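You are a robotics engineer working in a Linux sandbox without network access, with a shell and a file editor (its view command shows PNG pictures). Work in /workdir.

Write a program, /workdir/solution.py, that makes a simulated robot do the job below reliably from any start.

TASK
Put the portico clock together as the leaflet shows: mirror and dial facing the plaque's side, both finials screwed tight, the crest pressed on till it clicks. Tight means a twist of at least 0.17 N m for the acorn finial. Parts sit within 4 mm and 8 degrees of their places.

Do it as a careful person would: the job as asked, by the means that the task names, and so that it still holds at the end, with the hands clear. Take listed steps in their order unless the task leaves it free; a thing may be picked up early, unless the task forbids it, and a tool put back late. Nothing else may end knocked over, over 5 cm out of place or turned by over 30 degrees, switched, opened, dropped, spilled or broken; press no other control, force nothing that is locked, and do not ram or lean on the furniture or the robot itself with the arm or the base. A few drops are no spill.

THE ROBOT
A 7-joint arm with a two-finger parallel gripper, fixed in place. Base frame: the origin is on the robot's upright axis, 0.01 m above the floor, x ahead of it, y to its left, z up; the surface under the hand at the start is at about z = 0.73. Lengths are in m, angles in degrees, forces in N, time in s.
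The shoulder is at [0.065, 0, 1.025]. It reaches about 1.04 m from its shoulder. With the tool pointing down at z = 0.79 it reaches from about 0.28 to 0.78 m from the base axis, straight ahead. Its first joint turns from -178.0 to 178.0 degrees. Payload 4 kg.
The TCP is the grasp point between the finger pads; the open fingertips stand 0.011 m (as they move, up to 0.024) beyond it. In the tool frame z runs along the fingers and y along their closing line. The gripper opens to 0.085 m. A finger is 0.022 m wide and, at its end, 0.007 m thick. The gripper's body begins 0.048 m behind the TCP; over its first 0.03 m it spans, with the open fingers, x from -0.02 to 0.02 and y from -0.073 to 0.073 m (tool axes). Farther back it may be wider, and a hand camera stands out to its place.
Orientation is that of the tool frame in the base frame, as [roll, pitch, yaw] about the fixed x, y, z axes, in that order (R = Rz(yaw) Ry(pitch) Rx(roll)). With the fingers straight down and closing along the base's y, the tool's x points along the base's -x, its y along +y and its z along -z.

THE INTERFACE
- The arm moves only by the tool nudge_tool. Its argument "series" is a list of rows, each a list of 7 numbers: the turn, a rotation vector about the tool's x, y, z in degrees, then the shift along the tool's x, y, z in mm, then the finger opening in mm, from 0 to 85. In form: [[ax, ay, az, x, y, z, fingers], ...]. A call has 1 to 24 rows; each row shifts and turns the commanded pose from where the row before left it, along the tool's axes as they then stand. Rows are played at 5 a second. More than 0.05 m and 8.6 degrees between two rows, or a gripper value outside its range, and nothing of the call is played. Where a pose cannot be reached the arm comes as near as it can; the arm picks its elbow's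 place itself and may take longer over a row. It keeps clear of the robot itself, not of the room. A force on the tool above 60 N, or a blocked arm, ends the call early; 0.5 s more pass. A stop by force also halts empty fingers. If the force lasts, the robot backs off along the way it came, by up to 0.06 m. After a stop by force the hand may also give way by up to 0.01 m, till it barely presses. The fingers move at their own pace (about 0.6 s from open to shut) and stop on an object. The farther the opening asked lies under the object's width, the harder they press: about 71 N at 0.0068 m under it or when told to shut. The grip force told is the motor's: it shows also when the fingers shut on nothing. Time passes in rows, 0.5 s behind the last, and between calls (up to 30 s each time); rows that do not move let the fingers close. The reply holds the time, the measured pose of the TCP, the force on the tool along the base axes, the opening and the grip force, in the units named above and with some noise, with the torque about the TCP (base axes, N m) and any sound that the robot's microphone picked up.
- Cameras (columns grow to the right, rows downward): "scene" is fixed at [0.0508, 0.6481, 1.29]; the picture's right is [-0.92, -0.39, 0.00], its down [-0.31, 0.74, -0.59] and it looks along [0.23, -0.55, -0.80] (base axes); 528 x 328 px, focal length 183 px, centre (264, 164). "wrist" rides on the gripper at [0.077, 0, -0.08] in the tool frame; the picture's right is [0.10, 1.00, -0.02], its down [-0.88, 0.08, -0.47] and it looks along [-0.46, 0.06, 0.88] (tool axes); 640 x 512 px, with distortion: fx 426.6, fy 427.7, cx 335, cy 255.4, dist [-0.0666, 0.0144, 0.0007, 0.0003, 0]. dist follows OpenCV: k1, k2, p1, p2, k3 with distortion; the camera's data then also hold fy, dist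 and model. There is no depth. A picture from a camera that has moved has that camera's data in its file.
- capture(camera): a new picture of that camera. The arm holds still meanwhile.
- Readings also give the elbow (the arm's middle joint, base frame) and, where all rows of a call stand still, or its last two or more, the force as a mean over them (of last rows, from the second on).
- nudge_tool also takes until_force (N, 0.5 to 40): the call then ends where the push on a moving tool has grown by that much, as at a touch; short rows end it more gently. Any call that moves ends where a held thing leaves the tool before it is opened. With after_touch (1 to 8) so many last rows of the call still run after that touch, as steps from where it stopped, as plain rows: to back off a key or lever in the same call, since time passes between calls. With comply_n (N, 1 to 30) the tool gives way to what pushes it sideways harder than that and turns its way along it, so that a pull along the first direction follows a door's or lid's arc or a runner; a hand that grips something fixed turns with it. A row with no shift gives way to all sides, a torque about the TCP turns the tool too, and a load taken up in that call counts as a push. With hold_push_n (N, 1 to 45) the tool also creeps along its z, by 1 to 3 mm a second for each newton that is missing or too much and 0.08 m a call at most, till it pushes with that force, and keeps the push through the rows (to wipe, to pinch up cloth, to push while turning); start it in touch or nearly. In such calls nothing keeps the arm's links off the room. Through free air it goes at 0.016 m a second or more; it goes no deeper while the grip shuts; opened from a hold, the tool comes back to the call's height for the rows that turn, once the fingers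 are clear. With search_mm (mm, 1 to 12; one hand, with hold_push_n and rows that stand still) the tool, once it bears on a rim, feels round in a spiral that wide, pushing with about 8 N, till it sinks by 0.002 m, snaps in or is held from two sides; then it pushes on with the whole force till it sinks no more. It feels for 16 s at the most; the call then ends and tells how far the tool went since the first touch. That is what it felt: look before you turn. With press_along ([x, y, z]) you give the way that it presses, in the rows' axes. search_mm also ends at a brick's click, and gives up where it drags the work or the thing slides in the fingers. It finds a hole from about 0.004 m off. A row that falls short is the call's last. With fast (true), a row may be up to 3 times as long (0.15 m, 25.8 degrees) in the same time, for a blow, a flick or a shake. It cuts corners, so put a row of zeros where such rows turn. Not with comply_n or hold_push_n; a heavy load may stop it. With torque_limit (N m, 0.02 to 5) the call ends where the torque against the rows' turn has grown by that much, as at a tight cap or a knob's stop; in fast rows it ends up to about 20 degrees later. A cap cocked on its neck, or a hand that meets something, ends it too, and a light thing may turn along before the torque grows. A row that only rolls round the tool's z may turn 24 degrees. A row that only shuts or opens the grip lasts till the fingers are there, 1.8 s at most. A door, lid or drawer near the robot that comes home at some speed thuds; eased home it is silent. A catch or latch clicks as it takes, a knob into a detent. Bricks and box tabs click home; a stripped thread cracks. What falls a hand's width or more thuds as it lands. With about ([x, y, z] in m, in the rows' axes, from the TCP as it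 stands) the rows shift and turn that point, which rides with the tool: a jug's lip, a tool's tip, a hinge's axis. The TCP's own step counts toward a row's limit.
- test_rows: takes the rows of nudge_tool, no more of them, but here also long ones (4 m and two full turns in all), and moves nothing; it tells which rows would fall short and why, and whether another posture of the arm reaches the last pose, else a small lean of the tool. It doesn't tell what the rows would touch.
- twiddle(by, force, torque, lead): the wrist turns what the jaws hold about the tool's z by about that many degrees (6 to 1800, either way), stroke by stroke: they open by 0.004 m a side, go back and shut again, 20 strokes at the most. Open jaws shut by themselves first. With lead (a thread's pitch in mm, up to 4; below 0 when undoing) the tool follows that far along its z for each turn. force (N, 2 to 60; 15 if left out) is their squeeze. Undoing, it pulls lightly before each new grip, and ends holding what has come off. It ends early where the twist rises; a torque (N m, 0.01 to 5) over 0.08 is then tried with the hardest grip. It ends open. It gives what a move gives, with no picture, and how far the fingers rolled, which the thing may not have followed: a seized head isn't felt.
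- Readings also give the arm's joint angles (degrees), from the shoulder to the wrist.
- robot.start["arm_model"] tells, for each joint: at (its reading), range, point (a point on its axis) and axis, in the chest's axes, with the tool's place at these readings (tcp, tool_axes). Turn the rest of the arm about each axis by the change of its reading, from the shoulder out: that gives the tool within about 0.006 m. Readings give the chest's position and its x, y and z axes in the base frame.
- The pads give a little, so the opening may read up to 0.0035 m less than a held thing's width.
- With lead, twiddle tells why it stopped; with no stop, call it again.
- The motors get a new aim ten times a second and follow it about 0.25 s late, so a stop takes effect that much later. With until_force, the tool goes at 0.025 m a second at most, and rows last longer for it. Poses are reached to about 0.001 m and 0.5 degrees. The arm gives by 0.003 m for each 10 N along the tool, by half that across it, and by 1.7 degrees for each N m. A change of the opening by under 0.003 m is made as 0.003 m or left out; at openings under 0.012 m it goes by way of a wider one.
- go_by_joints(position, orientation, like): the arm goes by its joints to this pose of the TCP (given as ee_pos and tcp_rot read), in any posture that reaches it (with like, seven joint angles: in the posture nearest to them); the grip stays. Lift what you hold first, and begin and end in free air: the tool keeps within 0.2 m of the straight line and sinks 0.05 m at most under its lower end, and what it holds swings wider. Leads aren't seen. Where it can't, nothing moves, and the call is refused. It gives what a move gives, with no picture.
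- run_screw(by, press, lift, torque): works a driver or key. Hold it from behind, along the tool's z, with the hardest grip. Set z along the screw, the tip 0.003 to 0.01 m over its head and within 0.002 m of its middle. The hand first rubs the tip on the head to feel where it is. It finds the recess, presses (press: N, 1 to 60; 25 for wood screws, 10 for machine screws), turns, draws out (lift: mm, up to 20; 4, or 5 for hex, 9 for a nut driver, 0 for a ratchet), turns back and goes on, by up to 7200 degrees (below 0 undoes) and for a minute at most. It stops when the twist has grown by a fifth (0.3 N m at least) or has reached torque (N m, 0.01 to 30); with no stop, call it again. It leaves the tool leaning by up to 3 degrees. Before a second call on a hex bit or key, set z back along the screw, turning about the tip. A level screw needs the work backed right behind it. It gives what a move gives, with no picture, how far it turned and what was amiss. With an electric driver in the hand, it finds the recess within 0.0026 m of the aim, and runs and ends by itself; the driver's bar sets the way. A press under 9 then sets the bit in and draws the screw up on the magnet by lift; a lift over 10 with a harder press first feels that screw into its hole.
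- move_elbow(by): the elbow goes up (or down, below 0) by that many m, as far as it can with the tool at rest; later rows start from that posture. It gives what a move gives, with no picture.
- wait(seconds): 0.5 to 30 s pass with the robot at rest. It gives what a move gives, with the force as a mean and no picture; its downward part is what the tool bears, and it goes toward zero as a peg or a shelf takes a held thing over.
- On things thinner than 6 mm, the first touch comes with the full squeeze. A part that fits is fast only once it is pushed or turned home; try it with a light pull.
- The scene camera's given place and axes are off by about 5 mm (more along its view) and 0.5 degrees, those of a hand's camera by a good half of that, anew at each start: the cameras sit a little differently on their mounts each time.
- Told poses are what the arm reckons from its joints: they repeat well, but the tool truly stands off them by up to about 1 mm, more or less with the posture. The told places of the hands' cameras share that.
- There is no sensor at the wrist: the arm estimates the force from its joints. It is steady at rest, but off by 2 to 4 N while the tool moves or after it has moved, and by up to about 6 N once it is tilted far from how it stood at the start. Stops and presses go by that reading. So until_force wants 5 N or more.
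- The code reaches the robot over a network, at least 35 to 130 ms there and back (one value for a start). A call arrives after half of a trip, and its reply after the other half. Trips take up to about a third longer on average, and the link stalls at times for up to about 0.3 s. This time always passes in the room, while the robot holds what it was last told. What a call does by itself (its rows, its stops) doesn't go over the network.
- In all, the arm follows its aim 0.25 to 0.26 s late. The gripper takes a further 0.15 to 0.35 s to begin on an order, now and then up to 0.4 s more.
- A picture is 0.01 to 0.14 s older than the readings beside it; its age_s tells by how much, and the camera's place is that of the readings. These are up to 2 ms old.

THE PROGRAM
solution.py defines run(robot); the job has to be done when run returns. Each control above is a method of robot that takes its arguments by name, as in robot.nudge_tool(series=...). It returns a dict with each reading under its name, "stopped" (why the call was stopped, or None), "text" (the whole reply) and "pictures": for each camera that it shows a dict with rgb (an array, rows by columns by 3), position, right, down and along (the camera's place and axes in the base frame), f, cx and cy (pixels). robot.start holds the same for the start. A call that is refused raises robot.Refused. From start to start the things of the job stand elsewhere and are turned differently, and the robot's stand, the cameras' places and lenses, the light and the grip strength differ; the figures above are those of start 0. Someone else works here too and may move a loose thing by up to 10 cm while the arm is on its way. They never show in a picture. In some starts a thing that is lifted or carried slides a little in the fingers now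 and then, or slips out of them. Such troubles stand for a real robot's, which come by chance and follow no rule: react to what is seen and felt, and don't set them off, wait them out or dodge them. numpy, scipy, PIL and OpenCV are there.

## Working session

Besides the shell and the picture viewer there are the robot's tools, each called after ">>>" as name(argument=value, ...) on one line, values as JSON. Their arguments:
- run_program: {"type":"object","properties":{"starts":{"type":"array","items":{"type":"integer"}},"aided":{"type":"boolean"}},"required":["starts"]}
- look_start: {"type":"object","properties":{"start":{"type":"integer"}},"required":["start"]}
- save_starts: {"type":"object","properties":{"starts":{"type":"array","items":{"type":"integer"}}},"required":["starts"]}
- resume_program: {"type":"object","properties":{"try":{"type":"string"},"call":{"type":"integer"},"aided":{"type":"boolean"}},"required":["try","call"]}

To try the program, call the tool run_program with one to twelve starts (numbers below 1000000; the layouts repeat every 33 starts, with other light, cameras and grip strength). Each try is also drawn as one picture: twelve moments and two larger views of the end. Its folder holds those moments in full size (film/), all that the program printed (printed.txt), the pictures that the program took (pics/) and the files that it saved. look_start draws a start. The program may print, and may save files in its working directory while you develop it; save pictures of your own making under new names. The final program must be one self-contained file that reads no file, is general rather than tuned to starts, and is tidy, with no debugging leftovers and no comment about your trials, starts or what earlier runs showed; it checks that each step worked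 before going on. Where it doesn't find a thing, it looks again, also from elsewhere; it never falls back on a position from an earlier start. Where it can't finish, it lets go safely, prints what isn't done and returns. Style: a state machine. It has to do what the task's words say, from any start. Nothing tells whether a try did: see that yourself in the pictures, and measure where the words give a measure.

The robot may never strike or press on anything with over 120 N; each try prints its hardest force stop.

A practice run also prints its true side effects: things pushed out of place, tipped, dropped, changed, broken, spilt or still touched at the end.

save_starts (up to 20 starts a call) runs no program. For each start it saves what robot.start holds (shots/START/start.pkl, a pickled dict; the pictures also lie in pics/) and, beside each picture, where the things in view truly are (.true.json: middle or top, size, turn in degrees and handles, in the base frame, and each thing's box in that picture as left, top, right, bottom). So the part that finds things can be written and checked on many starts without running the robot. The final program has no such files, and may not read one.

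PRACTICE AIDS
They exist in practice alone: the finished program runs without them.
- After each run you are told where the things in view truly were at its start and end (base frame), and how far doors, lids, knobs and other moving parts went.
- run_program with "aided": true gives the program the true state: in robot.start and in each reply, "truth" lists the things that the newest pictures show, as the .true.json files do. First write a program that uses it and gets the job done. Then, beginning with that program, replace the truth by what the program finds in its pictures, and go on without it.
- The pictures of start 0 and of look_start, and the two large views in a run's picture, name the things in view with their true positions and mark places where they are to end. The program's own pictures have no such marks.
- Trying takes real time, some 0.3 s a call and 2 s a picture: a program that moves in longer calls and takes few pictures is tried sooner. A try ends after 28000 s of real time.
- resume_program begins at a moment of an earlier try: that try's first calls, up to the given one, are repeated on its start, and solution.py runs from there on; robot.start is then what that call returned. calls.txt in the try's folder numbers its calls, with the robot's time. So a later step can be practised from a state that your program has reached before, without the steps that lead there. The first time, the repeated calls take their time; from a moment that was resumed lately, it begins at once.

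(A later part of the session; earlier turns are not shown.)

```bash
cd /workdir && ls && wc -l dev/*.py && cat build.sh && cat resume.txt; cat limit.txt
```

```text
23:10 applied: hand model, router margins, shunned visits, SCREW/TIGHTEN, resync. mem.log = memory monitor (nohup)
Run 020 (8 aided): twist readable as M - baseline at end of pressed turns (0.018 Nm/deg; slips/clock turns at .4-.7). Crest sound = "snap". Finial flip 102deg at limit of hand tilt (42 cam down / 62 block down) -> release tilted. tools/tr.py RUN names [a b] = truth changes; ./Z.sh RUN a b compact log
L.sh
R.sh
S.sh
Z.sh
build.sh
dev
exp.py
limit.txt
mem.log
pics
resume.txt
runs
shots
solution.py
start0
tools
view
    54 dev/ba_test.py
    45 dev/devlog.py
    29 dev/devrun.py
    97 dev/m00_head.py
    68 dev/m10_kin.py
    98 dev/m12_arm.py
   210 dev/m20_shapes.py
   172 dev/m22_parts.py
   137 dev/m30_camera.py
    75 dev/m32_colour.py
    91 dev/m34_fit.py
   242 dev/m36_find.py
   192 dev/m50_route.py
   197 dev/m52_grasp.py
   276 dev/m60_scene.py
    43 dev/m62_hand.py
   209 dev/m64_errands.py
   348 dev/m70_machine.py
  2455 dev/sol.py
     2 dev/stub.py
    22 dev/x0.py
  5062 total
#!/bin/bash
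cd /workdir; cat dev/m[0-9]*.py > dev/sol.py
015_start134 404 /workdir/exp.py
5400
```

```bash
cd /workdir && cat dev/m70*.py
```

```text
# ------------------------------------------------------------------------------------------------
# The state machine
# ------------------------------------------------------------------------------------------------
SQUEEZE = 12 * MM
THREAD_LEAD = 1.25
SEATING_TORQUE = 0.07
STEADYING_PUSH = 20  # keeps the clock from turning along with a finial
TIGHT, TIGHTENING = 0.22, 0.3  # N m: the least twist to accept, and the twist to go for
PRESS_FORCES = (25, 35, 45)
MAX_SURVEYS, MAX_RUNS = 5, 6
MAX_ROUNDS, MAX_TROUBLES = 30, 12  # for one step of the leaflet


class State(enum.Enum):
    SURVEY = enum.auto()
    CHOOSE = enum.auto()
    PICK = enum.auto()
    SLIDE = enum.auto()
    FIND_CLOCK = enum.auto()
    LIFT = enum.auto()
    CARRY = enum.auto()
    SET_DOWN = enum.auto()
    INSERT = enum.auto()
    SCREW = enum.auto()
    TIGHTEN = enum.auto()
    PRESS = enum.auto()
    RELEASE = enum.auto()
    CHECK = enum.auto()
    RECOVER = enum.auto()
    LET_GO = enum.auto()
    FINISH = enum.auto()
    DONE = enum.auto()


FASTENINGS = {"finial": State.SCREW, "crest": State.PRESS}


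class Assembly:
    """Each state has a method of its name, which returns the next state or raises Trouble."""

    def __init__(self, robot):
        self.todo = [step for group in LEAFLET for step in group]
        self.arm = Arm(robot)
        self.scene = Scene(self.arm, [step.kind for step in self.todo])
        self.errands = Errands(self.scene)
        self.transfer = None  # the one under way
        self.seat = None  # its target, relative to the clock
        self.bottomed = self.engaged = self.fastened = False  # what was felt at that seat
        self.located = []  # the parts seen from close by since the hand last touched anything
        self.surveys = self.rounds = self.troubles = self.retries = self.runs = 0

    def advance(self, state):
        try:
            return getattr(self, state.name.lower())()
        except Trouble as trouble:
            print(f"{state.name}: {trouble}")
            log("TROUBLE", state.name, trouble)  #DEV
            self.troubles += 1
            if isinstance(trouble, Obstruction) and state in (State.PICK, State.CARRY):
                self.errands.planner.shunned.append((self.transfer.place if self.scene.load else self.transfer.pick).pose)
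            return State.RECOVER if self.troubles <= MAX_TROUBLES else State.FINISH

    @property
    def step(self):
        return self.transfer.step

    def goal(self, height):
        """The tool's pose that has the held part at a height over its target."""
        target = self.scene.clock.pose @ self.seat if self.step else self.transfer.target
        return shifted(target @ inv(self.scene.load.held.pose), height * UP)

    @property
    def height(self):
        return (self.arm.pose - self.goal(0))[2, 3]

    @property
    def aside(self):
        return norm(((self.arm.pose - self.goal(0)) @ self.scene.load.held.pose)[:2, 3])

    def steer(self, height, step, force):
        """Go to a height over the target, unless a touch comes first."""
        return self.arm.follow([self.arm.corrected(self.goal(height))], step=step, until_force=force)

    def sink(self, height, step, force):
        """Go straight down to a height over the target, unless a touch comes first."""
        return self.height < height or self.arm.follow(
            [shifted(self.arm.aim, (height - self.height) * UP)], step=step, until_force=force)

    def withdraw(self, visit):
        self.arm.set_fingers(visit.opening)
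        self.arm.follow([shifted(self.arm.aim, (visit.standoff - visit.pose)[:3, 3])], step=15 * MM)

    def survey(self):
        self.surveys += 1
        self.located = []
        if self.surveys > MAX_SURVEYS:
            return State.FINISH
        self.scene.survey(shift=(self.surveys - 1) * 0.4 % 1)
        log("missing", self.scene.missing, "holders", len(self.scene.things) - len(self.scene.parts))  #DEV
        return State.CHOOSE

    def choose(self):
        """Plan the next transfer; plan it again after a close look at the part that it takes."""
        scene = self.scene
        self.rounds += 1
        if not self.todo or self.rounds > MAX_ROUNDS:
            return State.FINISH
        steps = [step for step in self.todo if step.kind == self.todo[0].kind]
        self.transfer = self.errands.next_transfer(steps)
        tr = self.transfer  #DEV
        log("PLAN", steps[0].kind, tr and (tr.thing.kind, bool(self.step), round(tr.thing.tilt), round(tr.grasp.width / MM), np.round([tr.cost, angle_between(tr.pick.pose[:3, 2], -UP), angle_between(tr.place.pose[:3, 2], -UP), tr.pick.cost, tr.place.cost], 1).tolist()))  #DEV
        if self.transfer and self.transfer.thing in (scene.clock, *self.located):
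            return State.PICK
        wanted = [self.transfer.thing] if self.transfer else [
            part for part in scene.parts if part.kind == steps[0].kind and part not in self.located]
        if not wanted:
            return State.SURVEY
        self.located.append(scene.locate(wanted[0]))
        compare(self.located[-1])  #DEV
        return State.CHOOSE

    def pick(self):
        scene, arm, transfer = self.scene, self.arm, self.transfer
        visit, grasp, others = transfer.pick, transfer.grasp, scene.others(transfer.thing)
        self.located, self.retries, self.runs = [], 0, 0
        self.bottomed = self.engaged = self.fastened = False
        self.seat = inv(scene.clock.pose) @ transfer.target
        arm.opening = visit.opening
        scene.travel(visit.standoff, visit.posture)
        thing, support = refit(transfer.thing, scene.snap(), others, 2 * MM, 0.05)
        log("standoff", ((thing.middle - transfer.thing.middle) / MM).round(1), round(support, 2))  #DEV
        if support < 0.3 or norm(thing.middle - transfer.thing.middle) > 3 * MM:
            raise Trouble(f"the {thing.kind} isn't where it was seen")
        goal = thing.pose @ grasp.pose
        if arm.follow([blend(goal, visit.standoff, 0.15)], step=5 * MM, until_force=10):
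            if not arm.follow([arm.corrected(goal)], step=2 * MM, until_force=8):
                arm.follow([goal], step=2 * MM, until_force=8)
        if gap(arm.pose, goal)[0] > 3 * MM:
            self.withdraw(visit)
            raise Obstruction(f"the fingers met something on their way to the {thing.kind}")
        arm.set_fingers(grasp.width - SQUEEZE)
        load = Load(thing, grasp, scene.snap(), others)
        log("grip", round(grasp.width / MM, 1), round(arm.width / MM, 1), arm.reply["grasp_force"], show(inv(goal) @ arm.pose), round(load.support, 2))  #DEV
        compare(load.held.moved(arm.pose))  #DEV
        if not arm.holding or abs(arm.width - grasp.width + MM) > 3.5 * MM or load.support < 0.3:
            self.withdraw(visit)
            raise Trouble(f"the fingers didn't close on the {thing.kind} as planned")
        if transfer.thing is scene.clock:
            return State.SLIDE
        scene.remove(transfer.thing)
        scene.load = load
        if self.step and self.step.kind in FASTENINGS and self.aside < 3 * MM and self.height > -5 * MM:
            return FASTENINGS[self.step.kind]
        return State.LIFT

    def slide(self):
        arm, scene, start = self.arm, self.scene, self.arm.pose
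        scene.clock_lost = True
        try:
            arm.move([self.transfer.target @ inv(scene.clock.pose) @ arm.aim], step=5 * MM, until_force=25)
        finally:
            moved = arm.pose @ inv(start) @ scene.clock.pose
            scene.clock = scene.clock.at(pose(rot(UP, bearing(moved[:3, 0])), (*moved[:2, 3], scene.table)))
            self.withdraw(self.transfer.place)
        return State.FIND_CLOCK

    def find_clock(self):
        self.scene.find_clock(self.scene.look(self.scene.clock, 3, WIDE_LOOK))
        compare(self.scene.clock)  #DEV
        return State.CARRY if self.scene.load else State.CHOOSE

    def lift(self):
        """Raise the part till it is off any rod and out of any socket."""
        obstacles, part = self.scene.obstacles(), self.scene.load.held.moved(self.arm.pose)
        rise = next((rise for rise in np.arange(0 if self.retries else LIFT, 0.17, 10 * MM)
                     if obstacles.load_room(part.cloud + (rise - 5 * MM) * UP) > 3 * MM), LIFT)
        self.arm.move([shifted(self.arm.aim, rise * UP)], step=5 * MM, until_force=20)
        return State.FIND_CLOCK if self.step and self.retries == 2 else State.CARRY

    def carry(self):
        """Bring the part over its target, and see there how it sits in the fingers and where the clock is."""
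        scene, hover = self.scene, self.goal(self.transfer.depth + HOVER)
        scene.travel(hover, scene.router.continued(hover, self.transfer.place.posture))
        view = scene.snap()
        compare(scene.load.held.moved(self.arm.pose))  #DEV
        if not self.arm.holding:
            raise Trouble("the part is no longer in the fingers")
        if not self.step:
            return State.SET_DOWN
        if scene.load.support < 0.25:
            raise Trouble("the part has moved in the fingers")
        if not scene.track_clock([view]) and self.retries < 2:
            raise Trouble("the clock isn't where it stood")
        compare(scene.clock)  #DEV
        distance, angle = gap(self.goal(0), self.transfer.place.pose)
        if distance > 4 * MM or angle > 3:
            self.transfer = self.errands.adjusted(self.transfer, self.goal(0), inv(scene.load.held.pose))
        return State.INSERT

    def set_down(self):
        if self.steer(5 * MM, 2 * MM, 8):
            self.sink(-6 * MM, MM, 5)
        elif self.height > 10 * MM:
            self.arm.push_down(8, search_mm=4)
        log("seated at", round(self.height / MM, 1))  #DEV
        return State.RELEASE

    def insert(self):
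        """Lower the part onto its rod or into its socket, feeling for the hole where it meets a rim."""
        kind, depth = self.step.kind, self.transfer.depth
        entered = all(self.steer(depth + height * MM, step * MM, force)
                      for height, step, force in ((8, 2, 8), (4, 2, 8), (-6, 1, 6)))
        log("entered" if entered else "BLOCKED at", round((self.height - depth) / MM, 1), "aside", round(self.aside / MM, 1))  #DEV
        if kind == "finial" and not entered and self.height < depth + 3 * MM:
            return State.SCREW
        if self.height > depth - 3 * MM:
            self.arm.push_down(8, search_mm=4)
            log("found at", show(inv(self.goal(depth)) @ self.arm.pose))  #DEV
        if kind == "finial" or self.aside > 7.5 * MM or self.height > depth + 3 * MM:
            raise Trouble(f"the {kind} didn't find its rod or socket")
        free = self.sink(4 * MM, 5 * MM if depth > 30 * MM else 2 * MM, 10) and self.sink(-6 * MM, MM, 6)
        for feeling in ({}, {"search_mm": 2}):
            if self.height > 2.5 * MM and kind not in FASTENINGS:
                log("STUCK at", round(self.height / MM, 1))  #DEV
                self.arm.push_down(12, rows=8, **feeling)
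        log("seated at", round(self.height / MM, 1))  #DEV
        if free or self.height > depth - 3 * MM:
            raise Trouble(f"the {kind} didn't come to its seat")
        return FASTENINGS.get(kind, State.RELEASE)

    def screw(self):
        """Run the finial down its thread till it meets the bridge."""
        self.engaged = True
        while self.height > -4 * MM and self.runs < MAX_RUNS:
            self.runs += 1
            seated = self.arm.run_down(SEATING_TORQUE, THREAD_LEAD)
            log("screwed to", round(self.height / MM, 1), seated)  #DEV
            if seated:
                return State.TIGHTEN
        return State.RELEASE

    def tighten(self):
        """Turn the seated finial on by small steps till the wrist feels the twist."""
        arm, twists = self.arm, []
        back = 65 * (arm.joints[6] < arm.kinematics.low[6] + 60)
        arm.move([arm.aim @ pose(rot(UP, turn)) for turn in (-back - 8, -back)])
        idle = [arm.moment]
        arm.set_fingers(self.transfer.grasp.width - SQUEEZE)
        idle.append(arm.moment)
        arm.push_down(STEADYING_PUSH, rows=4)
        idle.append(arm.moment)
        while len(twists) < 4 or (len(twists) < 10 and np.mean(twists[-3:]) < TIGHTENING):
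            arm.move([arm.aim @ pose(rot(UP, turn)) for turn in (1.5, 3, 4.5)], hold_push_n=STEADYING_PUSH)
            twists.append(arm.moment - np.mean(idle))
        self.fastened = np.mean(twists[-3:]) >= TIGHTENING or np.mean(twists[-6:]) >= TIGHT
        log("twists", np.round(idle, 2), np.round(twists, 2), self.fastened)  #DEV
        arm.push_down(2, rows=4)
        return State.RELEASE if self.fastened else State.SCREW

    def press(self):
        arm, self.engaged = self.arm, True
        for force in PRESS_FORCES:
            if not arm.clicked:
                arm.push_down(force, rows=15)
                log("pressed to", round(self.height / MM, 1), arm.clicked)  #DEV
        if not arm.clicked:
            self.sink(self.height - 4 * MM, MM / 2, 10)
        self.fastened = arm.clicked
        arm.push_down(2, rows=12)
        log("eased to", round(self.height / MM, 1), arm.clicked)  #DEV
        return State.RELEASE

    def release(self):
        scene = self.scene
        self.bottomed = abs(self.height) < 2.5 * MM and self.aside < 3 * MM
        scene.things.insert(0, scene.load.held.moved(self.goal(0)))
        scene.load = None
        self.withdraw(self.transfer.place)
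        return State.CHECK if self.step else State.CHOOSE

    def check(self):
        """Count the step as done only if the part is seen in its seat."""
        scene, kind = self.scene, self.step.kind
        part = scene.things[0]
        if not (self.bottomed and scene.glimpse(part, self.seat)):
            part = scene.inspect(part, self.seat)
            self.located.append(part)
            if part is None or not sits(part, scene.clock.pose @ self.seat):
                raise Trouble(f"the {kind} doesn't sit in its place")
        if kind in FASTENINGS and not self.fastened:
            self.located.append(part)
            raise Trouble(f"the {kind} isn't fast yet")
        compare(part.at(scene.clock.pose @ self.seat))  #DEV
        scene.things.remove(part)
        scene.clock = scene.clock.with_part(kind, self.seat)
        self.todo.remove(self.step)
        self.rounds = self.troubles = 0
        return State.CHOOSE

    def recover(self):
        """Go on after a trouble: try again, then put the part back, and at last let go of it."""
        scene, arm = self.scene, self.arm
        if not scene.load:
            scene.back_away()
            if scene.clock is None or self.troubles % 5 == 0:
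                return State.SURVEY
            return State.FIND_CLOCK if scene.clock_lost else State.CHOOSE
        arm.set_fingers(arm.opening)
        self.retries += 1
        if self.engaged or (not arm.holding and self.step and self.aside < 6 * MM):
            return State.RELEASE
        if not arm.holding or self.retries > 6:
            return State.LET_GO
        if self.retries == 4:
            self.transfer = self.transfer.undone()
        return State.LIFT

    def let_go(self):
        """Leave the part where it is or has fallen, and look for it."""
        scene = self.scene
        part = scene.load.held.moved(self.arm.pose)
        self.empty_hand()
        scene.missing.append(part.kind)
        scene.after_fall(part)
        return State.CHOOSE

    def empty_hand(self):
        arm = self.arm
        if arm.holding:
            arm.follow([shifted(arm.aim, (self.scene.table - arm.aim[2, 3]) * UP)], step=4 * MM, until_force=7)
            arm.set_fingers(arm.width + 10 * MM)
        self.scene.load = None
        self.scene.back_away()

    def finish(self):
        with contextlib.suppress(Trouble):
            self.empty_hand()
        if self.todo:
            print("Not done:", ", ".join(step.kind for step in self.todo))
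        else:
            print("The clock is put together.")
        return State.DONE


def run(robot):
    assembly, state = Assembly(robot), State.SURVEY
    while state is not State.DONE:
        state = assembly.advance(state)
```

```bash
cd /workdir && cat dev/m00*.py dev/m10*.py dev/m12*.py dev/m20*.py
```

```text
"""Assemble the portico clock."""
import contextlib
import copy
import enum
import functools
import itertools
import math
from dataclasses import dataclass, replace

import cv2
import numpy as np
from scipy import ndimage
from scipy.spatial import ConvexHull, cKDTree
from scipy.spatial.transform import Rotation
from devlog import log, show, compare  #DEV

MM = 0.001
WIDE = 85 * MM
EX, EY, UP = np.eye(3)


# ------------------------------------------------------------------------------------------------
# Poses (4 x 4 matrices, metres; angles in degrees)
# ------------------------------------------------------------------------------------------------
def norm(v):
    return np.linalg.norm(v, axis=-1)


def unit(v):
    v = np.asarray(v, float)
    return v / np.maximum(norm(v), 1e-12)[..., None]


def rot(axis, angle):
    return Rotation.from_rotvec(unit(axis) * math.radians(angle)).as_matrix()


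def turning(a, b):
    """The least rotation that takes direction a to direction b."""
    return rot(np.cross(a, b) + 1e-9 * EX, angle_between(a, b))


def rotvec(R):
    return Rotation.from_matrix(R).as_rotvec(degrees=True)


def pose(R=None, p=(0, 0, 0)):
    T = np.eye(4)
    if R is not None:
        T[:3, :3] = R
    T[:3, 3] = p
    return T


def inv(T):
    return pose(T[:3, :3].T, -T[:3, :3].T @ T[:3, 3])


def apply(T, points):
    return np.asarray(points) @ T[:3, :3].T + T[:3, 3]


def shifted(T, by):
    return pose(T[:3, :3], T[:3, 3] + by)


def small_motion(x):
    """The pose of a shift x[:3] and a rotation vector x[3:6] (radians)."""
    return pose(Rotation.from_rotvec(x[3:6]).as_matrix(), x[:3])


def gap(A, B):
    """Distance and angle between two poses."""
    return norm(A[:3, 3] - B[:3, 3]), norm(rotvec(A[:3, :3].T @ B[:3, :3]))


def blend(A, B, t):
    turn = Rotation.from_rotvec(t * rotvec(A[:3, :3].T @ B[:3, :3]), degrees=True)
    return pose(A[:3, :3] @ turn.as_matrix(), A[:3, 3] + t * (B[:3, 3] - A[:3, 3]))


def heading(angle):
    return np.array([math.cos(math.radians(angle)), math.sin(math.radians(angle)), 0.0])


def bearing(v):
    return math.degrees(math.atan2(v[1], v[0]))


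def angle_between(a, b):
    return math.degrees(math.acos(np.clip(unit(a) @ unit(b), -1, 1)))


def wrap(angle):
    return (angle + 180) % 360 - 180


# ------------------------------------------------------------------------------------------------
# Arm
# ------------------------------------------------------------------------------------------------
class Kinematics:
    """The arm as shoulder, elbow and wrist: close enough to choose postures and foresee paths."""

    AXES = ((2, 1), (1, 1), (2, -1), (1, 1), (2, -1), (1, 1), (2, -1))
    MIN_BEND = 20

    def __init__(self, start):
        model = start["arm_model"]
        points = np.array(model["point"]) + start["chest position"]
        self.shoulder = np.array([points[0, 0], points[0, 1], points[1, 2]])
        self.upper = norm(points[3] - points[1])
        self.fore = norm(points[5] - points[3])
        self.hand = norm(np.add(model["tcp"], start["chest position"]) - points[5])
        self.low, self.high = np.array(model["range"]).T + [[6], [-6]]
        self.low[3] = self.MIN_BEND
        self.flange = np.eye(3)
        twist = self.forward(model["at"])[0][:3, :3].T @ np.array(model["tool_axes"]).T
        self.flange = rot(UP, 90 * round(bearing(twist[:, 0]) / 90))

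    @classmethod
    def joint(cls, index, angle):
        axis, sign = cls.AXES[index]
        c, s = math.cos(math.radians(angle)), math.sin(math.radians(sign * angle))
        return np.array([[c, -s, 0], [s, c, 0], [0, 0, 1]] if axis == 2 else
                        [[c, 0, s], [0, 1, 0], [-s, 0, c]])

    def forward(self, q):
        """Tool pose, elbow and wrist at these joint angles."""
        R = self.joint(0, q[0]) @ self.joint(1, q[1])
        elbow = self.shoulder + self.upper * R[:, 2]
        R = R @ self.joint(2, q[2]) @ self.joint(3, q[3])
        wrist = elbow + self.fore * R[:, 2]
        R = R @ self.joint(4, q[4]) @ self.joint(5, q[5]) @ self.joint(6, q[6])
        return pose(R @ self.flange, wrist + self.hand * R[:, 2]), elbow, wrist

    def postures(self, T, slack=0):
        """The joint angles, elbow up, that put the tool at T; `slack` widens the joints' ranges."""
        w = T[:3, 3] - self.hand * T[:3, 2] - self.shoulder
        out, reach = math.hypot(w[0], w[1]), math.hypot(*w)
        cosine = (reach ** 2 - self.upper ** 2 - self.fore ** 2) / (2 * self.upper * self.fore)
        if abs(cosine) > 1 + slack / 200 or out < 0.2 - slack / 200:
            return []
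        bend = math.acos(np.clip(cosine, -1, 1))
        lean = math.atan2(out, w[2]) - math.asin(self.fore * math.sin(bend) / reach)
        R = (self.joint(0, bearing(w)) @ self.joint(1, math.degrees(lean + bend))).T
        R = R @ T[:3, :3] @ self.flange.T
        found = []
        for side in (1, -1):
            q5, q6 = -bearing(side * R[:, 2]), side * math.degrees(math.acos(min(R[2, 2], 1)))
            q7 = -bearing((self.joint(4, q5) @ self.joint(5, q6)).T @ R[:, 0])
            q = np.array([bearing(w), math.degrees(lean), 0, math.degrees(bend), q5, q6, q7])
            if (q > self.low - slack).all() and (q < self.high + slack).all():
                found.append(q)
        return sorted(found, key=lambda q: abs(q[4]))

    def strain(self, q):
        """A cost for postures near the joints' ends, with a wrung wrist or a low elbow."""
        spare = np.minimum(q - self.low, self.high - q)
        wrung = abs(q[4]) / 120 + 0.6 * (q[5] < 0)
        return np.maximum(1 - spare / 20, 0).sum() + wrung + max(q[1] - 70, 0) / 20

    def outreach(self, points):
        return norm((points - self.shoulder)[..., :2])


class Trouble(Exception):
    """A step went otherwise than planned."""


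class Refusal(Trouble):
    """The robot didn't take an order, and nothing moved."""


class Obstruction(Trouble):
    """Something is in the hand's way."""


class Arm:
    """Moves in base coordinates, and the latest readings."""

    def __init__(self, robot):
        self.robot = robot
        self.kinematics = Kinematics(robot.start)
        self.opening = WIDE
        self.clicked = False  # whether a click was heard since the fingers were last set
        self.note(robot.start)
        self.aim = self.pose

    def note(self, reply):
        self.reply = reply
        self.pose = pose(Rotation.from_euler("xyz", reply["tcp_rot"], degrees=True).as_matrix(),
                         reply["ee_pos"])
        self.joints = np.array(reply["joint angles"])
        self.width = reply["grip_width"]
        self.stop = reply.get("stopped") or ""
        self.moment = reply["moment"][2]
        self.clicked |= "click" in reply["text"] or "snap" in reply["text"]

    @property
    def holding(self):
        return self.width > self.opening + 2.5 * MM

    def call(self, control, aim=None, **arguments):
        """Use a control that leaves the arm aiming at `aim`, or else at where it stands; tell whether it ran through."""
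        try:
            self.note(getattr(self.robot, control)(**arguments))
        except self.robot.Refused as refusal:
            raise Refusal(f"{control} was refused: {refusal}") from refusal
        cut_short = self.stop or "out of reach" in self.reply["text"]
        self.aim = self.pose if aim is None or cut_short or gap(aim, self.pose)[0] > 3 * MM else aim
        if "left the tool" in self.stop:
            raise Trouble("the part slipped out of the fingers")
        return not cut_short

    def follow(self, path, step=45 * MM, rest=0, **options):
        """Move through the poses in straight lines; tell whether nothing stopped the arm."""
        poses = [self.aim]
        for goal in path:
            origin = poses[-1]
            distance, angle = gap(origin, goal)
            count = int(max(distance / step, angle / 8.4)) + 1
            poses += [blend(origin, goal, (i + 1) / count) for i in range(count)]
        poses += poses[-1:] * rest
        while len(poses) > 1:
            steps = [inv(A) @ B for A, B in itertools.pairwise(poses[:25])]
            rows = [np.r_[rotvec(D[:3, :3]), D[:3, 3] / MM, self.opening / MM].round(4).tolist()
                    for D in steps]
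            poses = poses[len(rows):]
            if not self.call("nudge_tool", poses[0], series=rows, **options):
                return False
        return True

    def move(self, path, **options):
        if not self.follow(path, **options):
            raise Obstruction(f"the arm stopped: {self.stop or 'out of reach'}")

    def push_down(self, force, rows=2, **options):
        """Creep downward till the tool bears on something with this force."""
        self.call("nudge_tool", series=[[0] * 6 + [self.opening / MM]] * rows, hold_push_n=force,
                  press_along=(-self.pose[2, :3]).tolist(), **options)

    def corrected(self, goal):
        """The aim that brings the measured pose, which lags a little, to the goal."""
        return goal @ inv(self.pose) @ self.aim

    def swing(self, T, joints):
        angles = Rotation.from_matrix(T[:3, :3]).as_euler("xyz", degrees=True)
        self.call("go_by_joints", T, position=T[:3, 3].tolist(), orientation=angles.tolist(),
                  like=joints.tolist())
        if self.stop:
            raise Obstruction(f"the arm stopped: {self.stop}")

    def set_fingers(self, opening):
        self.opening, self.clicked = float(np.clip(opening, 0, WIDE)), False
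        self.follow([], rest=2)

    def run_down(self, torque, lead):
        """Screw on what is between the fingers by a few turns; tell whether its twist rose to the torque."""
        ran_free = self.call("twiddle", by=900, torque=torque, lead=lead)
        self.opening = self.width
        return not ran_free


# ------------------------------------------------------------------------------------------------
# Shapes (millimetres in the constructors, metres inside)
# ------------------------------------------------------------------------------------------------
SKIN = 0.15 * MM


def midpoints(length, spacing):
    count = max(1, round(length / spacing))
    return (np.arange(count) + 0.5) / count


class Block:
    """A box given by its ranges along x, y and z; one number is a range about zero."""

    def __init__(self, paint, *ranges):
        self.paint = paint
        self.frame = np.eye(4)
        self.low, self.high = np.array([r if np.ndim(r) else (-r, r) for r in ranges]).T * MM

    def distance(self, points):
        beyond = np.maximum(self.low - points, points - self.high)
        return norm(np.maximum(beyond, 0)) + np.minimum(beyond.max(-1), 0)

    def hides(self, points, eye):
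        if (self.high - self.low).min() < 2 * SKIN:
            return np.zeros(len(points), bool)
        ray = eye - points + 1e-12
        a, b = (self.low + SKIN - points) / ray, (self.high - SKIN - points) / ray
        return np.maximum(np.minimum(a, b).max(1), 0) < np.minimum(np.maximum(a, b).min(1), 1)

    def edges(self, eye, spacing):
        """Points on the edges and the edges' directions."""
        size, rows = self.high - self.low, []
        for axis, a, b in itertools.product(range(3), (0, 1), (0, 1)):
            across = [(axis + 1) % 3, (axis + 2) % 3]
            thin = size[across] < MM
            if size[axis] < MM or (thin & [a, b]).any():
                continue
            share = np.outer(midpoints(size[axis], spacing), np.eye(3)[axis])
            share[:, across] = np.where(thin, 0.5, [a, b])
            rows.append(np.c_[self.low + share * size, np.tile(np.eye(3)[axis], (len(share), 1))])
        return np.concatenate(rows)

    def surface(self, spacing):
        """Points on the faces and their normals."""
        size, rows = self.high - self.low, []
        for axis, side in itertools.product(range(3), (0, 1)):
            shares = [[side] if i == axis else midpoints(size[i], spacing) for i in range(3)]
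            points = self.low + np.array(list(itertools.product(*shares))) * size
            normal = np.eye(3)[axis] * (2 * side - 1)
            if np.delete(size, axis).min() > MM:
                rows.append(np.c_[points, np.tile(normal, (len(points), 1))])
        return np.concatenate(rows)


class Turned:
    """A solid of revolution, given by (radius, height) pairs from the bottom up."""

    def __init__(self, paint, profile, at=(0, 0, 0), turn=None):
        self.paint = paint
        self.frame = pose(turn, np.array(at) * MM)
        self.r, self.z = np.array(profile, float).T * MM
        side = np.diff(self.z) > 0.3 * MM
        self.r0, self.z0, self.z1 = self.r[:-1][side], self.z[:-1][side], self.z[1:][side]
        self.slope = np.diff(self.r)[side] / np.diff(self.z)[side]

    @staticmethod
    def spokes(radius, spacing):
        angles = 2 * np.pi * midpoints(max(2 * np.pi * radius / spacing, 8), 1)
        return np.c_[np.cos(angles), np.sin(angles), 0 * angles]

    def distance(self, points):
        z = points[:, 2]
        outward = norm(points[:, :2]) - np.interp(z, self.z, self.r)
        return np.maximum(outward, np.maximum(self.z[0] - z, z - self.z[-1]))

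    def hides(self, points, eye):
        ray = eye - points + 1e-12
        z, rise = points[:, 2:], ray[:, 2:]
        a, b = (self.z0 + SKIN / 5 - z) / rise, (self.z1 - SKIN / 5 - z) / rise
        enter, leave = np.maximum(np.minimum(a, b), 0), np.minimum(np.maximum(a, b), 1)
        radius, growth = self.r0 - SKIN + self.slope * (z - self.z0), self.slope * rise
        A = (ray[:, :2] ** 2).sum(1, keepdims=True) - growth ** 2
        B = (ray[:, :2] * points[:, :2]).sum(1, keepdims=True) - radius * growth
        C = (points[:, :2] ** 2).sum(1, keepdims=True) - radius ** 2
        t = np.array([enter, leave, np.clip(-B / (A + 1e-18), enter, leave)])
        return ((((A * t + 2 * B) * t + C).min(0) < 0) & (enter < leave)).any(1)

    def edges(self, eye, spacing):
        """Points on the sharp rims and on the outline seen from `eye`, and their directions."""
        dr, dz = np.diff(self.r), np.diff(self.z)
        sharp = np.r_[True, abs(np.diff(np.arctan2(dz + 1e-9, dr))) > 0.7, True]
        rows = []
        for i in np.flatnonzero(self.r > 1.5 * MM):
            out = self.spokes(self.r[i], spacing)
            if not sharp[i]:
                facing = np.outer(dz[i - 1:i + 1], out @ eye - self.r[i]).T - dr[i - 1:i + 1] * (eye[2] - self.z[i])
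                out = out[facing.prod(1) < 0]
            rows.append(np.c_[self.r[i] * out + self.z[i] * UP, -out[:, 1], out[:, 0], out[:, 2]])
        for r0, z0, z1, slope in zip(self.r0, self.z0, self.z1, self.slope):
            cosine = (r0 + slope * (eye[2] - z0)) / (math.hypot(eye[0], eye[1]) + 1e-9)
            rise = midpoints((z1 - z0) * math.hypot(1, slope), spacing)[:, None] * (z1 - z0)
            for side in (1, -1) if abs(cosine) < 1 else ():
                out = heading(bearing(eye) + side * math.degrees(math.acos(cosine)))
                along = (slope * out + UP) / math.hypot(1, slope)
                rows.append(np.c_[(r0 + slope * rise) * out + (z0 + rise) * UP, 0 * rise + along])
        return np.concatenate(rows)

    def surface(self, spacing):
        """Points on the surface and their normals."""
        rows = []
        for r, z, dr, dz in zip(self.r, self.z, np.diff(self.r), np.diff(self.z)):
            for t in midpoints(math.hypot(dr, dz), spacing):
                out = self.spokes(r + t * dr, spacing)
                rows.append(np.c_[(r + t * dr) * out + (z + t * dz) * UP, unit(dz * out - dr * UP)])
        return np.concatenate(rows)


class Shape:
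    """Several solids fixed together."""

    def __init__(self, *solids):
        self.solids = solids

    def joined(self, other, T):
        added = [copy.copy(solid) for solid in other.solids]
        for solid in added:
            solid.frame = T @ solid.frame
        return Shape(*self.solids, *added)

    def distance(self, points):
        return np.min([s.distance(apply(inv(s.frame), points)) for s in self.solids], axis=0)

    def hides(self, points, eye):
        hidden = np.zeros(len(points), bool)
        for solid in self.solids:
            back = inv(solid.frame)
            hidden |= solid.hides(apply(back, points), apply(back, eye))
        return hidden

    def edges(self, eye, spacing):
        """The edge points that the shape itself leaves in sight of `eye`, and their directions."""
        points, directions = [], []
        for solid in self.solids:
            rows = solid.edges(apply(inv(solid.frame), eye), spacing)
            points.append(apply(solid.frame, rows[:, :3]))
            directions.append(rows[:, 3:] @ solid.frame[:3, :3].T)
        points, directions = np.concatenate(points), np.concatenate(directions)
        seen = ~self.hides(points, eye)
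        return points[seen], directions[seen]

    def facing(self, eye):
        """How squarely `eye` sees each point of the skin; 0 where it doesn't."""
        points, normals, _ = self.skin
        cosine = np.maximum((unit(eye - points) * normals).sum(1), 0)
        cosine[cosine > 0] *= ~self.hides(points[cosine > 0], eye)
        return cosine

    def cloud(self):
        """Points all over the shape, its edges included."""
        return np.concatenate([
            apply(s.frame, np.r_[s.surface(5 * MM), s.edges(UP, 3 * MM)][:, :3]) for s in self.solids])

    def skin(self):
        """Points on the outer faces, their normals and their paints."""
        rows, paints = [], []
        for i, solid in enumerate(self.solids):
            spots = solid.surface(1.8 * MM + self.radius / 25)
            points, normals = apply(solid.frame, spots[:, :3]), spots[:, 3:] @ solid.frame[:3, :3].T
            bare = np.ones(len(points), bool)
            for j, other in enumerate(self.solids):
                distance = other.distance(apply(inv(other.frame), points + 0.1 * MM * normals))
                bare &= (i == j) | (distance > (0.3 * MM if j > i else 0))
            rows.append(np.c_[points, normals][bare])
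            paints += [solid.paint] * bare.sum()
        rows = np.concatenate(rows)
        return rows[:, :3], rows[:, 3:], np.array(paints)

    def hull(self):
        return self.cloud[ConvexHull(self.cloud).vertices]

    def middle(self):
        return (self.cloud.min(0) + self.cloud.max(0)) / 2

    def radius(self):
        return norm(self.cloud - self.middle).max()


def finger_reach(opening):
    """How far the fingertips stand beyond the TCP; they swing forward as they close."""
    return math.sqrt((57.5 * MM) ** 2 - (opening / 2 - 5.5 * MM) ** 2) - 33 * MM


@functools.lru_cache(64)
def hand_shape(opening):
    inner, tip = opening / 2 / MM, finger_reach(opening) / MM
    fingers = [Block("hand", half, sorted((side * inner, side * (inner + thick))), span)
               for half, thick, span in ((11, 7.5, (tip - 39, tip)), (11, 16, (tip - 39, tip - 14)),
                                         (20, 32, (-60, tip - 39)))
               for side in (1, -1)]
    body = [(20, 73, (-95, -48)), (38, 43, (-172, -66)), ((-61, -35), 19, (-120, -75))]
    cameras = [((30, 106), 22, (-135, -68)), ((30, 91), 49, (-172, -132))]
    return Shape(*fingers, *[Block("hand", *ranges) for ranges in body + cameras])
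```

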